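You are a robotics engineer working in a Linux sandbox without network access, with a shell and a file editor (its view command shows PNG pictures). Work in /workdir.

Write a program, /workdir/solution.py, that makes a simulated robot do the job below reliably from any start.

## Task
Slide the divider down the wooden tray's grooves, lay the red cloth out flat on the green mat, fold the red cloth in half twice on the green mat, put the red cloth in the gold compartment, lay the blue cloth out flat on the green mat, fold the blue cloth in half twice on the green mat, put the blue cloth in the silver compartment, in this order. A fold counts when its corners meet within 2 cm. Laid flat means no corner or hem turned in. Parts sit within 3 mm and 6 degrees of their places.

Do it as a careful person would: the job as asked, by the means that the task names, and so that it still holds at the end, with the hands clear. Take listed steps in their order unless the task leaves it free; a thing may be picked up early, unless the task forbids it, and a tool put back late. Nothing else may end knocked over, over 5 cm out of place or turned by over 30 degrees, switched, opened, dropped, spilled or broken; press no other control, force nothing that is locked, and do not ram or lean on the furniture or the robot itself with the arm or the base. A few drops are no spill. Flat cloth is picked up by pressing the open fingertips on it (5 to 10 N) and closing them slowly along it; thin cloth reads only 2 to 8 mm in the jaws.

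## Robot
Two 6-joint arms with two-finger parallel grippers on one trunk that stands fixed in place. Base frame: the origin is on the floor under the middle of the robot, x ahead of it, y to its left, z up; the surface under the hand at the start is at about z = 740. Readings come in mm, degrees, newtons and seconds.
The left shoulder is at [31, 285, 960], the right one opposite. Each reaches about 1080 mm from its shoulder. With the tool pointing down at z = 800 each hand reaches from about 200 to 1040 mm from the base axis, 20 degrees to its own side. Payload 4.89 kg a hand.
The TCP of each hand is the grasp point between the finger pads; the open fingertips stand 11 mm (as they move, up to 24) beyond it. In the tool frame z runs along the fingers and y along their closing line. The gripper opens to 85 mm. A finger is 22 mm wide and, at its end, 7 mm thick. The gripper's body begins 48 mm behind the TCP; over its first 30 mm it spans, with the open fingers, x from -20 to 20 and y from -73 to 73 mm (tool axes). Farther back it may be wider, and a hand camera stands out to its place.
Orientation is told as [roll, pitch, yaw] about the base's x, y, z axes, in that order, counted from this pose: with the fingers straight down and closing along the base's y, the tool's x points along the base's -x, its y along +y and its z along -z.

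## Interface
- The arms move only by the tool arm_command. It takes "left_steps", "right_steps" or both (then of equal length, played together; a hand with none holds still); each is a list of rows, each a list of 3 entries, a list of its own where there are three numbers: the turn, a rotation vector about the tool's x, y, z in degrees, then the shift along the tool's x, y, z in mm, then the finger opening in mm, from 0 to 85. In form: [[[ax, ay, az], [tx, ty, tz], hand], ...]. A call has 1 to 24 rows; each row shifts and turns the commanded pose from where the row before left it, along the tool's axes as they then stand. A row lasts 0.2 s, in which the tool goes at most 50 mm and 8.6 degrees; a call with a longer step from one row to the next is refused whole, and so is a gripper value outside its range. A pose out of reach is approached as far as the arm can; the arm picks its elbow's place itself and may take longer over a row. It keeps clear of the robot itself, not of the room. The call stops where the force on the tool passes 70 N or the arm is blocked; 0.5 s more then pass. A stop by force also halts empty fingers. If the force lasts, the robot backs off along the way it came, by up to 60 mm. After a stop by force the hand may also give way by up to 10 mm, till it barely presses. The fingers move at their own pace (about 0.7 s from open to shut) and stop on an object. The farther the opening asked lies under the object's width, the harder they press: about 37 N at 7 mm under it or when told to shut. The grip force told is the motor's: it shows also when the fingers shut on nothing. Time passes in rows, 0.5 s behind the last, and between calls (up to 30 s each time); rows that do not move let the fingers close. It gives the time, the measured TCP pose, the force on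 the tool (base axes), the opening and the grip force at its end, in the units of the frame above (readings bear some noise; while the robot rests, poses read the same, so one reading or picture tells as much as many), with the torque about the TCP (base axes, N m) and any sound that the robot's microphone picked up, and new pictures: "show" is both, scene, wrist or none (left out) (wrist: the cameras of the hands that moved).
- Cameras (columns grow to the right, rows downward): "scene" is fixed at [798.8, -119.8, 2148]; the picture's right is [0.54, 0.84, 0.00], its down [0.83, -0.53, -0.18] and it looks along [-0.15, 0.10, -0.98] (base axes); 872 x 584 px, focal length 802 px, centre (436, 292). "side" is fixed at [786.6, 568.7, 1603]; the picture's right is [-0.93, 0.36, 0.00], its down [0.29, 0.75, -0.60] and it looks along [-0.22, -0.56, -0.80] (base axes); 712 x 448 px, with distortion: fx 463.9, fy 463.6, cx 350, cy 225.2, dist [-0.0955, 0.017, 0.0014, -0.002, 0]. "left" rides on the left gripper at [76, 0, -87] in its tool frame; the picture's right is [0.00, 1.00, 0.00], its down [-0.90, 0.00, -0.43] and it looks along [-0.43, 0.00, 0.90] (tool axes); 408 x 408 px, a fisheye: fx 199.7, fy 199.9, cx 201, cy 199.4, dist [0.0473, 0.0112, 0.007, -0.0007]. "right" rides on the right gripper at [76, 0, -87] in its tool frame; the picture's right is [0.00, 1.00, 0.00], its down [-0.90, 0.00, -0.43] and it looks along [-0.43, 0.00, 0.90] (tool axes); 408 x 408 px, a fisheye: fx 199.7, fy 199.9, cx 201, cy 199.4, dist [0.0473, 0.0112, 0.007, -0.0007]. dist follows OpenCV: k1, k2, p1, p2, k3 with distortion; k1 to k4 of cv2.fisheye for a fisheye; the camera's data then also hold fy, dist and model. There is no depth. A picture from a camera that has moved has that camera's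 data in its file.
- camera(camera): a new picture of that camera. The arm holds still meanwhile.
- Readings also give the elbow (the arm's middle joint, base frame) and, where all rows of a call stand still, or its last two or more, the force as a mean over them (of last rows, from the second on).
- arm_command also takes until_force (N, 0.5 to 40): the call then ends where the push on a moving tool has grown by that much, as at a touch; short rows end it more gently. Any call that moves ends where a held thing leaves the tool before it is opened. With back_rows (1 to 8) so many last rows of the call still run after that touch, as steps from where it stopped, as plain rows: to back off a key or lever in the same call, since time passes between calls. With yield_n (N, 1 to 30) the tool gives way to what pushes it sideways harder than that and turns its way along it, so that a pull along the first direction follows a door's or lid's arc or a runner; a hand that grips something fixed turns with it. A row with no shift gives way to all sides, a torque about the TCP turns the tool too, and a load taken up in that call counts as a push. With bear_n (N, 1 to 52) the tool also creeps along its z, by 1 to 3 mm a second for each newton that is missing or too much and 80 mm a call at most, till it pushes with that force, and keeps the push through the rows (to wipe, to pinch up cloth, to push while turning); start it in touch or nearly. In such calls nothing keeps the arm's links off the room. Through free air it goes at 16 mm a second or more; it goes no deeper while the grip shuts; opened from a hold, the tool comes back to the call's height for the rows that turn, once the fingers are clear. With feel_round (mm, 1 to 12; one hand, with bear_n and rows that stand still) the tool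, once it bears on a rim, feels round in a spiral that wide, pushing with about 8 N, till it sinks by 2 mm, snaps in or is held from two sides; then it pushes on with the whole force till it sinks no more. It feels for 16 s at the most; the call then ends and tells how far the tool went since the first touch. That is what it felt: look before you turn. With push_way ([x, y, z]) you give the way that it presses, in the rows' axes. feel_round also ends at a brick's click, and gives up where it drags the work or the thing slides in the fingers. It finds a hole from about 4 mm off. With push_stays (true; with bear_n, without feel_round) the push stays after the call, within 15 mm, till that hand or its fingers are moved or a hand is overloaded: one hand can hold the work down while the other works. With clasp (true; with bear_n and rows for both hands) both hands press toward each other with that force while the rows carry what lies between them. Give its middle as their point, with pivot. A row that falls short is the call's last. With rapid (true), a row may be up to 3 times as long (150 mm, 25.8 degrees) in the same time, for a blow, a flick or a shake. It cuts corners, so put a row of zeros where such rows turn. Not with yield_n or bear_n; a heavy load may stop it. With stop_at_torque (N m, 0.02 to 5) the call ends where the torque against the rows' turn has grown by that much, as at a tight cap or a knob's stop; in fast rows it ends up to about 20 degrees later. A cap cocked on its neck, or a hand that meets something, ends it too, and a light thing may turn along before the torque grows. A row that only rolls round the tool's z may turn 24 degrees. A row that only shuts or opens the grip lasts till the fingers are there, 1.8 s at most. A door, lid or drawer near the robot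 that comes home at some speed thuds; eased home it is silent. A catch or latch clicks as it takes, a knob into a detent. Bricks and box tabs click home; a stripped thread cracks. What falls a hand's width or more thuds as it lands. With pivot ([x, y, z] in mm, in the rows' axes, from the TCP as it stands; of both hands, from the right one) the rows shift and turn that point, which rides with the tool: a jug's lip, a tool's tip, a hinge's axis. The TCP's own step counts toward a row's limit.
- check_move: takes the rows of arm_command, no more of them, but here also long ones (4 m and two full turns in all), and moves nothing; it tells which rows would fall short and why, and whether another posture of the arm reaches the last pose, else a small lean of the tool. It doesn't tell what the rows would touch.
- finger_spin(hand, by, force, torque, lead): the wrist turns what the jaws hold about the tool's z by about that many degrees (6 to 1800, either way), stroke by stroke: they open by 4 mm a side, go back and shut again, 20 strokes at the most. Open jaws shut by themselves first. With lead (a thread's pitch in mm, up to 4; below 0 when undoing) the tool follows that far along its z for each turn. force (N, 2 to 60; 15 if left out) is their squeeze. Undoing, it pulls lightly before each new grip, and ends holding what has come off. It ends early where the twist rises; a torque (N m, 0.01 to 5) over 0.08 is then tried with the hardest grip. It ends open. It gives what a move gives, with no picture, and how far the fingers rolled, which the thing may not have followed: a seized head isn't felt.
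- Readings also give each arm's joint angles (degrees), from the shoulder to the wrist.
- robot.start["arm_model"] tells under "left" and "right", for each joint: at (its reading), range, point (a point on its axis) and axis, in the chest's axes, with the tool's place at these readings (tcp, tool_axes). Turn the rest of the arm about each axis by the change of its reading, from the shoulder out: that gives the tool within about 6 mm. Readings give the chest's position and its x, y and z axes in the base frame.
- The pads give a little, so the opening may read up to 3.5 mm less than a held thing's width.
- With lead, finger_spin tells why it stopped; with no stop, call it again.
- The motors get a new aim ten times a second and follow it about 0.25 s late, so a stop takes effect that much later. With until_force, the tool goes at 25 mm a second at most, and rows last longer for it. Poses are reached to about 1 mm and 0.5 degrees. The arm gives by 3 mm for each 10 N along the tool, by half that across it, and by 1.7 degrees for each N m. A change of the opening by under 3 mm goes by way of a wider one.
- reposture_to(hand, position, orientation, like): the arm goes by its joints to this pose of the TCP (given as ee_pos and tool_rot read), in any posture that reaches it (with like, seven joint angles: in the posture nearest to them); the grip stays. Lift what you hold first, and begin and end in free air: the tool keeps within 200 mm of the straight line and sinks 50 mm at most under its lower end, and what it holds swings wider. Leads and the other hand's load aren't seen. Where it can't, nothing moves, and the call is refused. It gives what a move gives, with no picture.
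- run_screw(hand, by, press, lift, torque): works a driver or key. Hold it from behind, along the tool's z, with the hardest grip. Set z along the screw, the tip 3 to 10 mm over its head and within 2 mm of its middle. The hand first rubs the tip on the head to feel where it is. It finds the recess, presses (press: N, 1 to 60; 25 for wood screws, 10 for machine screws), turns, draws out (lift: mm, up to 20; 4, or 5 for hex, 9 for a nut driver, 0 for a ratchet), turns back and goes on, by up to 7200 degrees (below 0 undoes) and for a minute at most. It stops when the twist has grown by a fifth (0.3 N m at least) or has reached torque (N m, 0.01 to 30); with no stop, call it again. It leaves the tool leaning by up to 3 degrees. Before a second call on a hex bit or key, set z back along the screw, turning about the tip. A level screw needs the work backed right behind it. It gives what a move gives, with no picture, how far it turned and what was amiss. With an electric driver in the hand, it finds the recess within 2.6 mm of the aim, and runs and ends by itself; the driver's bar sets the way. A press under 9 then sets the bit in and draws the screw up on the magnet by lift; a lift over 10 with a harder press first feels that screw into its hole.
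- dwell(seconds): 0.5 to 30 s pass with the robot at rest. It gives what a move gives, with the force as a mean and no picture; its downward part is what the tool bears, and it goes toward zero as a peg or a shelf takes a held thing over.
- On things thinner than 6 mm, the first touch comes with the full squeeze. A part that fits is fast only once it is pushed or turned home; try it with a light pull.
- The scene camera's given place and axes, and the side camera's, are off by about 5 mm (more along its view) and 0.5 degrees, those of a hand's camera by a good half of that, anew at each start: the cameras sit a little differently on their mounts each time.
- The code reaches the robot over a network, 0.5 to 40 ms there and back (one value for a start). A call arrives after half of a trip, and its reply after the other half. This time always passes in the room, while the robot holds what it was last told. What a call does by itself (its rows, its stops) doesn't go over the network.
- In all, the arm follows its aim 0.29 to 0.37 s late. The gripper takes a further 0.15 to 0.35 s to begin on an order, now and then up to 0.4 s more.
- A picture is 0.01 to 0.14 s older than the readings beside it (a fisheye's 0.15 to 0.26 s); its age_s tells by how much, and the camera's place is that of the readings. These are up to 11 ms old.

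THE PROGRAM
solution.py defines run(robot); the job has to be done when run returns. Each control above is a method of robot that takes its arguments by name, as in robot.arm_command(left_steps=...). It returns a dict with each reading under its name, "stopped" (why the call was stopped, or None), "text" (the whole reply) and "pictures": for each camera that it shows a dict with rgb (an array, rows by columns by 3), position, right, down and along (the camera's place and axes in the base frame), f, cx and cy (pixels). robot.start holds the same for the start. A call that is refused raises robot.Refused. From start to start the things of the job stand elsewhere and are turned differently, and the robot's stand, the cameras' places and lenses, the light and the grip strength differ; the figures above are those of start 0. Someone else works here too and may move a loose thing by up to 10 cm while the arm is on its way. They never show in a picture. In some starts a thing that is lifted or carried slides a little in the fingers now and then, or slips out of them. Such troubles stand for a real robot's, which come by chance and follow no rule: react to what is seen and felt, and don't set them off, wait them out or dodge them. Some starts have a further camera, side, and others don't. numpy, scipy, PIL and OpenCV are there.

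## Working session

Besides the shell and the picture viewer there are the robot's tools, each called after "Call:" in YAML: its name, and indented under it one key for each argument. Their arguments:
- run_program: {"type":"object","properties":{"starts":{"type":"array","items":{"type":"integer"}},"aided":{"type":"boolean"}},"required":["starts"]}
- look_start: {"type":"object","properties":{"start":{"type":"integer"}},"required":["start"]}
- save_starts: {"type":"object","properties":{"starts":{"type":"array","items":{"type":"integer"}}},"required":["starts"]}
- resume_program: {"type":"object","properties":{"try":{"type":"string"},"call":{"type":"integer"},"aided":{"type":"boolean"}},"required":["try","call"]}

Start 0 reads:
clock: 0.0
left_ee_pos: [530.2, 182.0, 996.0]
left_tool_rot: [0.0, 0.0, 0.0]
left_wrist_force: [-0.7, -0.1, -0.5]
left_moment: [-0.01, -0.04, -0.03]
left_opening: 85.0
left_gripper_force: 0.0
left_joint angles: [12.1, 6.1, 0.0, 105.5, 111.6, 90.0, 12.1]
left_elbow: [104.7, 405.3, 1383.4]
right_ee_pos: [701.2, -384.2, 1041.7]
right_tool_rot: [0.0, 0.0, 0.0]
right_wrist_force: [0.2, 0.1, 0.1]
right_moment: [0.0, 0.0, 0.01]
right_opening: 85.5
right_gripper_force: 0.1
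right_joint angles: [-8.9, 19.7, 0.0, 81.5, 101.2, 90.0, -8.9]
right_elbow: [204.7, -436.0, 1356.9]
chest position: [-0.1, 0.1, 960.0]
chest axes: [[1.0, 0.0, 0.0], [0.0, 1.0, 0.0], [0.0, 0.0, 1.0]]
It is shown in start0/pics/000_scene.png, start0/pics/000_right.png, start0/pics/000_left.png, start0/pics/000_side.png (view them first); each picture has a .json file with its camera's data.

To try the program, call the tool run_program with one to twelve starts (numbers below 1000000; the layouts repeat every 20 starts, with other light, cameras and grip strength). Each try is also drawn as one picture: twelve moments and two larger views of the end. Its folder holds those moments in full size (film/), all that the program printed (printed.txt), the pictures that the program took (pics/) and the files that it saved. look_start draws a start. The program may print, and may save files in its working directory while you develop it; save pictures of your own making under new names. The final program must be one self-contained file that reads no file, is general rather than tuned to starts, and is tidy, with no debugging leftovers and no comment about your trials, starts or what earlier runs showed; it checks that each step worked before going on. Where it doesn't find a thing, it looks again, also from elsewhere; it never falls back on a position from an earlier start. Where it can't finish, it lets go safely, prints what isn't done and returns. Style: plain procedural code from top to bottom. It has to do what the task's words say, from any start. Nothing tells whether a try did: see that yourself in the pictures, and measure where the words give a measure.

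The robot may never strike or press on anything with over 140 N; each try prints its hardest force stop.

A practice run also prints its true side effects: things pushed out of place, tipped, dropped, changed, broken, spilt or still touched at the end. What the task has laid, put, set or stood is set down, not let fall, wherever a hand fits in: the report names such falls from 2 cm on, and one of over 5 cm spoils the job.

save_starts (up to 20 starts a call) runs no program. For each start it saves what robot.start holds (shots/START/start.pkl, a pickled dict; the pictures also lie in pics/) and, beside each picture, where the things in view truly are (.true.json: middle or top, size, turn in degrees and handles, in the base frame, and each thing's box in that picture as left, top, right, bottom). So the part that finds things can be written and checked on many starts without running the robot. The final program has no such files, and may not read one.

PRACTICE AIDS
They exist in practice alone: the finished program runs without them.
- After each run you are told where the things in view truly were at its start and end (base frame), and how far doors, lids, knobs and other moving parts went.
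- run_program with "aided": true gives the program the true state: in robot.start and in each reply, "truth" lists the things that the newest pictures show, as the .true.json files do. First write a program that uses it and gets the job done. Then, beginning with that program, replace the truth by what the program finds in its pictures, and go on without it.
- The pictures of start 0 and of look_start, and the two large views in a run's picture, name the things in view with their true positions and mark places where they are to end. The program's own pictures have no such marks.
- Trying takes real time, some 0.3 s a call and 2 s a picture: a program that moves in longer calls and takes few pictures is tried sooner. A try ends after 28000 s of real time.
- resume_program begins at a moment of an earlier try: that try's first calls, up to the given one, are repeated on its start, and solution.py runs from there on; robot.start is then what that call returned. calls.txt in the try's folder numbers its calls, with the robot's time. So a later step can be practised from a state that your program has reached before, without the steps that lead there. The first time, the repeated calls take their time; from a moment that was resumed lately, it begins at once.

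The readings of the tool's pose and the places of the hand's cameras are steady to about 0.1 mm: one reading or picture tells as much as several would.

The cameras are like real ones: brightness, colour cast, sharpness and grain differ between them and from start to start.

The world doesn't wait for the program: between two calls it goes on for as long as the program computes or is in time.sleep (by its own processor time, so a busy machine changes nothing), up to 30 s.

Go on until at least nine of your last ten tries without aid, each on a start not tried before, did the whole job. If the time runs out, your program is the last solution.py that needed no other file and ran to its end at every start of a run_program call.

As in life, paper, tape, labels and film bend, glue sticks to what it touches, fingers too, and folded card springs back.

```bash
cd /workdir; ls -laR . | head -50; nproc; free -g; python3 -c "import cv2, numpy, scipy; print(cv2.__version__, numpy.__version__, scipy.__version__)"; cat start0/pics/*.json
```

```text
.:
total 16
drwxr-xr-x  4 agent agent 4096 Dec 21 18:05 .
drwxr-xr-x 22 root  root  4096 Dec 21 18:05 ..
drwxr-xr-x  2 agent agent 4096 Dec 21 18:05 pics
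drwxr-xr-x  3 agent agent 4096 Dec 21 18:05 start0

./pics:
total 8
drwxr-xr-x 2 agent agent 4096 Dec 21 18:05 .
drwxr-xr-x 4 agent agent 4096 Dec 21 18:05 ..

./start0:
total 12
drwxr-xr-x 3 agent agent 4096 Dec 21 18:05 .
drwxr-xr-x 4 agent agent 4096 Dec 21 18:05 ..
drwxr-xr-x 2 agent agent 4096 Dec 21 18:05 pics

./start0/pics:
total 1540
drwxr-xr-x 2 agent agent   4096 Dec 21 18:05 .
drwxr-xr-x 3 agent agent   4096 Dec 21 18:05 ..
-rw-r--r-- 1 agent agent    270 Jan  1  1970 000_left.json
-rw-r--r-- 1 agent agent 217044 Jan  1  1970 000_left.png
-rw-r--r-- 1 agent agent    266 Jan  1  1970 000_right.json
-rw-r--r-- 1 agent agent 222462 Jan  1  1970 000_right.png
-rw-r--r-- 1 agent agent    196 Jan  1  1970 000_scene.json
-rw-r--r-- 1 agent agent 665729 Jan  1  1970 000_scene.png
-rw-r--r-- 1 agent agent    271 Jan  1  1970 000_side.json
-rw-r--r-- 1 agent agent 438843 Jan  1  1970 000_side.png
2
               total        used        free      shared  buff/cache   available
Mem:               3           0           3           0           0           3
Swap:              0           0           0
4.12.0 2.3.5 1.16.1
{"position": [453.9, 181.8, 1082.0], "right": [0.0006, 1.0, -0.0001], "down": [0.9026, -0.0006, 0.4304], "along": [0.4304, -0.0004, -0.9026], "f": 199.7, "cx": 201.0, "cy": 199.4, "fy": 199.9, "dist": [0.0473, 0.0112, 0.007, -0.0007], "model": "fisheye", "age_s": 0.211}{"position": [624.1, -384.2, 1128.7], "right": [0.0003, 1.0, 0.0], "down": [0.9028, -0.0004, 0.4301], "along": [0.4301, -0.0001, -0.9028], "f": 199.7, "cx": 201.0, "cy": 199.4, "fy": 199.9, "dist": [0.0473, 0.0112, 0.007, -0.0007], "model": "fisheye", "age_s": 0.17}{"position": [798.8, -119.8, 2148.0], "right": [0.5417, 0.8405, 0.0], "down": [0.8272, -0.5332, -0.1773], "along": [-0.1491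, 0.0961, -0.9842], "f": 802.3, "cx": 436.0, "cy": 292.0, "age_s": 0.042}{"position": [786.6, 568.7, 1603.0], "right": [-0.9316, 0.3634, 0.0], "down": [0.2918, 0.7481, -0.596], "along": [-0.2166, -0.5553, -0.803], "f": 463.9, "cx": 350.0, "cy": 225.2, "fy": 463.6, "dist": [-0.0955, 0.017, 0.0014, -0.002, 0], "model": "radial", "age_s": 0.032}
```

View /workdir/start0/pics/000_scene.png

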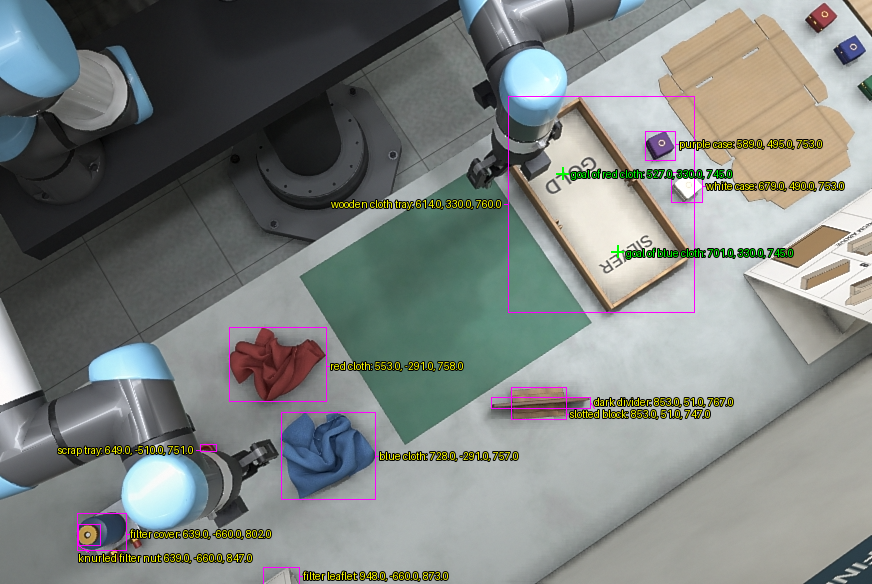

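View /workdir/start0/pics/000_side.png

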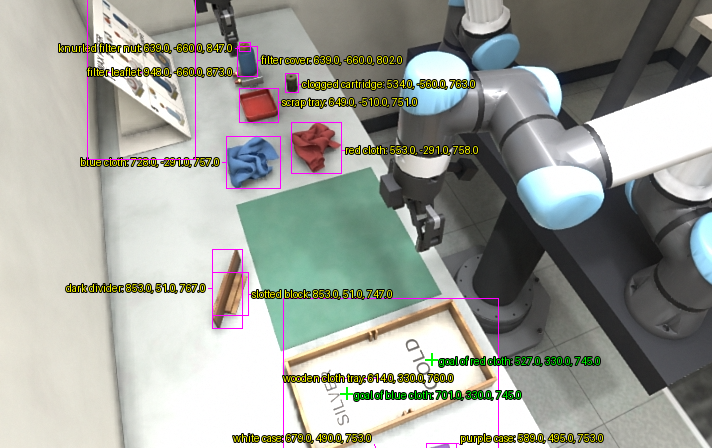

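View /workdir/start0/pics/000_left.png

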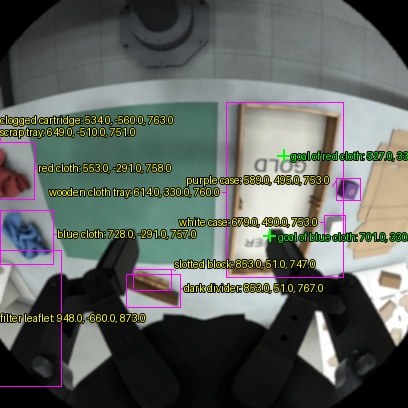

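View /workdir/start0/pics/000_right.png

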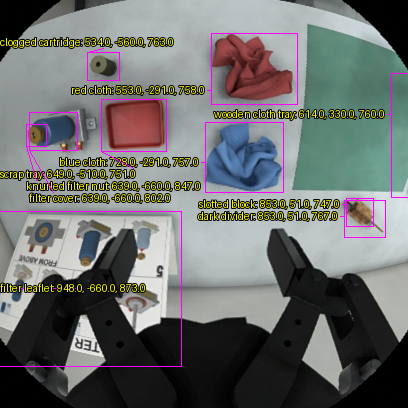

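Call:
save_starts:
  starts: [0,1,2,3,4,5,6,7,8,9,10,11,12,13,14,15,16,17,18,19]

```text
shots/0: start.pkl, pics/000_scene.true.json, pics/000_right.true.json, pics/000_left.true.json, pics/000_side.true.json
shots/1: start.pkl, pics/000_scene.true.json, pics/000_right.true.json, pics/000_left.true.json, pics/000_side.true.json
shots/2: start.pkl, pics/000_scene.true.json, pics/000_right.true.json, pics/000_left.true.json, pics/000_side.true.json
shots/3: start.pkl, pics/000_scene.true.json, pics/000_right.true.json, pics/000_left.true.json, pics/000_side.true.json
shots/4: start.pkl, pics/000_scene.true.json, pics/000_right.true.json, pics/000_left.true.json, pics/000_side.true.json
shots/5: start.pkl, pics/000_scene.true.json, pics/000_right.true.json, pics/000_left.true.json, pics/000_side.true.json
shots/6: start.pkl, pics/000_scene.true.json, pics/000_right.true.json, pics/000_left.true.json, pics/000_side.true.json
shots/7: start.pkl, pics/000_scene.true.json, pics/000_right.true.json, pics/000_left.true.json, pics/000_side.true.json
shots/8: start.pkl, pics/000_scene.true.json, pics/000_right.true.json, pics/000_left.true.json, pics/000_side.true.json
shots/9: start.pkl, pics/000_scene.true.json, pics/000_right.true.json, pics/000_left.true.json, pics/000_side.true.json
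shots/10: start.pkl, pics/000_scene.true.json, pics/000_right.true.json, pics/000_left.true.json, pics/000_side.true.json
shots/11: start.pkl, pics/000_scene.true.json, pics/000_right.true.json, pics/000_left.true.json, pics/000_side.true.json
shots/12: start.pkl, pics/000_scene.true.json, pics/000_right.true.json, pics/000_left.true.json, pics/000_side.true.json
shots/13: start.pkl, pics/000_scene.true.json, pics/000_right.true.json, pics/000_left.true.json, pics/000_side.true.json
shots/14: start.pkl, pics/000_scene.true.json, pics/000_right.true.json, pics/000_left.true.json, pics/000_side.true.json
shots/15: start.pkl, pics/000_scene.true.json, pics/000_right.true.json, pics/000_left.true.json, pics/000_side.true.json
shots/16: start.pkl, pics/000_scene.true.json, pics/000_right.true.json, pics/000_left.true.json, pics/000_side.true.json
shots/17: start.pkl, pics/000_scene.true.json, pics/000_right.true.json, pics/000_left.true.json, pics/000_side.true.json
shots/18: start.pkl, pics/000_scene.true.json, pics/000_right.true.json, pics/000_left.true.json, pics/000_side.true.json
shots/19: start.pkl, pics/000_scene.true.json, pics/000_right.true.json, pics/000_left.true.json, pics/000_side.true.json
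```

```bash
cd /workdir; ls -R shots/0; cat shots/0/pics/000_scene.true.json; echo; python3 -c "
import pickle
d=pickle.load(open('shots/0/start.pkl','rb'))
for k,v in d.items():
    if k=='pictures':
        for c,p in v.items(): print(c,{a:(b if a!='rgb' else b.shape) for a,b in p.items()})
    else: print(k,repr(v))
"
```

```text
shots/0:
pics
start.pkl

shots/0/pics:
000_left.json
000_left.png
000_left.true.json
000_right.json
000_right.png
000_right.true.json
000_scene.json
000_scene.png
000_scene.true.json
000_side.json
000_side.png
000_side.true.json
{"time_s": 0.0, "things": [{"name": "dark divider", "centre": [853.0, 51.0, 767.0], "size": [163.0, 5.0, 46.0], "yaw": -119.0, "tilt": 0, "foot_top_z": [744.0, 790.0], "box": [491, 397, 590, 408]}, {"name": "red cloth", "centre": [553.0, -291.0, 758.0], "corners": [[482.0, -280.0, 743.0], [496.0, -355.0, 747.0], [602.0, -334.0, 760.0], [584.0, -213.0, 741.0]], "top_z": 800.0, "box": [229, 327, 326, 401]}, {"name": "green mat", "top": [614.0, 15.0, 741.0], "size": [390.0, 350.0], "yaw": -90.0}, {"name": "gold compartment", "top": [527.0, 330.0, 745.0], "size": [162.0, 160.0], "yaw": -90.0}, {"name": "blue cloth", "centre": [728.0, -291.0, 757.0], "corners": [[659.0, -343.0, 753.0], [768.0, -377.0, 744.0], [782.0, -239.0, 744.0], [681.0, -249.0, 755.0]], "top_z": 794.0, "box": [281, 412, 375, 499]}, {"name": "silver compartment", "top": [701.0, 330.0, 745.0], "size": [162.0, 160.0], "yaw": -90.0}, {"name": "wooden cloth tray", "centre": [614.0, 330.0, 760.0], "size": [176.0, 348.0, 40.0], "yaw": -90.0, "tilt": 0, "foot_top_z": [740.0, 780.0], "box": [508, 96, 694, 312]}, {"name": "scrap tray", "centre": [649.0, -510.0, 751.0], "size": [110.0, 90.0, 22.0], "yaw": -90.0, "tilt": 0, "foot_top_z": [740.0, 762.0], "box": [200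, 444, 216, 451]}, {"name": "knurled filter nut", "centre": [639.0, -660.0, 847.0], "size": [30.0, 30.0, 16.0], "yaw": -90.0, "tilt": 0, "foot_top_z": [839.0, 855.0], "box": [78, 524, 100, 545]}, {"name": "filter cover", "centre": [639.0, -660.0, 802.0], "size": [50.0, 50.0, 74.0], "yaw": -90.0, "tilt": 0, "foot_top_z": [765.0, 839.0], "box": [77, 513, 126, 550]}, {"name": "clogged cartridge", "centre": [534.0, -560.0, 763.0], "size": [32.0, 32.0, 46.0], "yaw": -90.0, "tilt": 0, "foot_top_z": [740.0, 786.0]}, {"name": "purple case", "centre": [589.0, 495.0, 753.0], "size": [37.0, 37.0, 26.0], "yaw": -97.0, "tilt": 0, "foot_top_z": [740.0, 766.0], "box": [645, 131, 675, 160]}, {"name": "white case", "centre": [679.0, 490.0, 753.0], "size": [37.0, 37.0, 26.0], "yaw": -85.0, "tilt": 0, "foot_top_z": [740.0, 766.0], "box": [671, 172, 702, 202]}, {"name": "filter leaflet", "centre": [948.0, -660.0, 873.0], "size": [420.0, 193.0, 265.0], "yaw": -90.0, "tilt": 0, "foot_top_z": [740.0, 1005.0], "box": [263, 567, 299, 584]}, {"name": "slotted block", "centre": [853.0, 51.0, 747.0], "size": [90.0, 50.0, 14.0], "yaw": -119.0, "tilt": 0, "foot_top_z": [740.0, 754.0], "box": [511, 387, 566, 419]}]}
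stopped None
text 'clock: 0.0\nleft_ee_pos: [530.2, 182.0, 996.0]\nleft_tool_rot: [0.0, 0.0, 0.0]\nleft_wrist_force: [-0.7, -0.1, -0.5]\nleft_moment: [-0.01, -0.04, -0.03]\nleft_opening: 85.0\nleft_gripper_force: 0.0\nleft_joint angles: [12.1, 6.1, 0.0, 105.5, 111.6, 90.0, 12.1]\nleft_elbow: [104.7, 405.3, 1383.4]\nright_ee_pos: [701.2, -384.2, 1041.7]\nright_tool_rot: [0.0, 0.0, 0.0]\nright_wrist_force: [0.2, 0.1, 0.1]\nright_moment: [0.0, 0.0, 0.01]\nright_opening: 85.5\nright_gripper_force: 0.1\nright_joint angles: [-8.9, 19.7, 0.0, 81.5, 101.2, 90.0, -8.9]\nright_elbow: [204.7, -436.0, 1356.9]\nchest position: [-0.1, 0.1, 960.0]\nchest axes: [[1.0, 0.0, 0.0], [0.0, 1.0, 0.0], [0.0, 0.0, 1.0]]'
clock 0.0
left_ee_pos [530.2, 182.0, 996.0]
left_tool_rot [0.0, 0.0, 0.0]
left_wrist_force [-0.7, -0.1, -0.5]
left_moment [-0.01, -0.04, -0.03]
left_opening 85.0
left_gripper_force 0.0
left_joint angles [12.1, 6.1, 0.0, 105.5, 111.6, 90.0, 12.1]
left_elbow [104.7, 405.3, 1383.4]
right_ee_pos [701.2, -384.2, 1041.7]
right_tool_rot [0.0, 0.0, 0.0]
right_wrist_force [0.2, 0.1, 0.1]
right_moment [0.0, 0.0, 0.01]
right_opening 85.5
right_gripper_force 0.1
right_joint angles [-8.9, 19.7, 0.0, 81.5, 101.2, 90.0, -8.9]
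right_elbow [204.7, -436.0, 1356.9]
chest position [-0.1, 0.1, 960.0]
chest axes [[1.0, 0.0, 0.0], [0.0, 1.0, 0.0], [0.0, 0.0, 1.0]]
scene {'position': array([ 798.8, -119.8, 2148. ]), 'right': array([0.5417, 0.8405, 0.    ]), 'down': array([ 0.8272, -0.5332, -0.1773]), 'along': array([-0.1491,  0.0961, -0.9842]), 'f': 802.3, 'cx': 436.0, 'cy': 292.0, 'age_s': 0.042, 'rgb': (584, 872, 3)}
right {'position': array([ 624.1, -384.2, 1128.7]), 'right': array([3.e-04, 1.e+00, 0.e+00]), 'down': array([ 9.028e-01, -4.000e-04,  4.301e-01]), 'along': array([ 4.301e-01, -1.000e-04, -9.028e-01]), 'f': 199.7, 'cx': 201.0, 'cy': 199.4, 'fy': 199.9, 'dist': array([ 0.0473,  0.0112,  0.007 , -0.0007]), 'model': 'fisheye', 'age_s': 0.17, 'rgb': (408, 408, 3)}
left {'position': array([ 453.9,  181.8, 1082. ]), 'right': array([ 6.e-04,  1.e+00, -1.e-04]), 'down': array([ 9.026e-01, -6.000e-04,  4.304e-01]), 'along': array([ 4.304e-01, -4.000e-04, -9.026e-01]), 'f': 199.7, 'cx': 201.0, 'cy': 199.4, 'fy': 199.9, 'dist': array([ 0.0473,  0.0112,  0.007 , -0.0007]), 'model': 'fisheye', 'age_s': 0.211, 'rgb': (408, 408, 3)}
side {'position': array([ 786.6,  568.7, 1603. ]), 'right': array([-0.9316,  0.3634,  0.    ]), 'down': array([ 0.2918,  0.7481, -0.596 ]), 'along': array([-0.2166, -0.5553, -0.803 ]), 'f': 463.9, 'cx': 350.0, 'cy': 225.2, 'fy': 463.6, 'dist': array([-0.0955,  0.017 ,  0.0014, -0.002 ,  0.    ]), 'model': 'radial', 'age_s': 0.032, 'rgb': (448, 712, 3)}
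arm_model {'left': {'at': [12.1, 6.1, 0.0, 105.53, 111.63, 90.0, 12.1], 'range': [[-170.0, 170.0], [-95.0, 112.0], [0.0, 0.0], [2.0, 164.0], [-66.0, 273.0], [-170.0, 170.0], [-175.0, 175.0]], 'point': [[60.0, 420.0, 0.0], [31.1, 285.1, 0.0], [31.1, 285.1, 0.0], [102.7, 403.7, 422.6], [459.0, 327.3, 278.1], [432.4, 203.1, 278.1], [530.2, 182.1, 178.1]], 'axis': [[0.0, 0.0, -1.0], [0.2096, 0.9778, 0.0], [0.0, 0.0, 0.0], [0.2096, 0.9778, 0.0], [-0.2096, -0.9778, 0.0], [0.9778, -0.2096, -0.0001], [0.0001, 0.0001, 1.0]], 'slides': [False, False, False, False, False, False, False], 'tcp': [530.1, 182.1, 36.0], 'tool_axes': [[-1.0, 0.0, 0.0001], [0.0, 1.0, -0.0001], [-0.0001, -0.0001, -1.0]]}, 'right': {'at': [-8.86, 19.74, 0.0, 81.48, 101.22, 90.0, -8.86], 'range': [[-170.0, 170.0], [-95.0, 112.0], [0.0, 0.0], [2.0, 164.0], [-66.0, 273.0], [-170.0, 170.0], [-175.0, 175.0]], 'point': [[60.0, -420.0, 0.0], [81.3, -283.6, 0.0], [81.3, -283.6, 0.0], [202.9, -435.2, 400.0], [582.8, -494.4, 323.7], [602.4, -368.9, 323.7], [701.2, -384.3, 223.7]], 'axis': [[0.0, 0.0, 1.0], [0.154, 0.9881, 0.0], [0.0, 0.0, 0.0], [0.154, 0.9881, 0.0], [-0.154, -0.9881, 0.0], [-0.9881, 0.154, 0.0], [0.0, 0.0, -1.0]], 'slides': [False, False, False, False, False, False, False], 'tcp': [701.2, -384.3, 81.7], 'tool_axes': [[-1.0, 0.0, 0.0], [0.0, 1.0, 0.0], [0.0, 0.0, -1.0]]}}
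```

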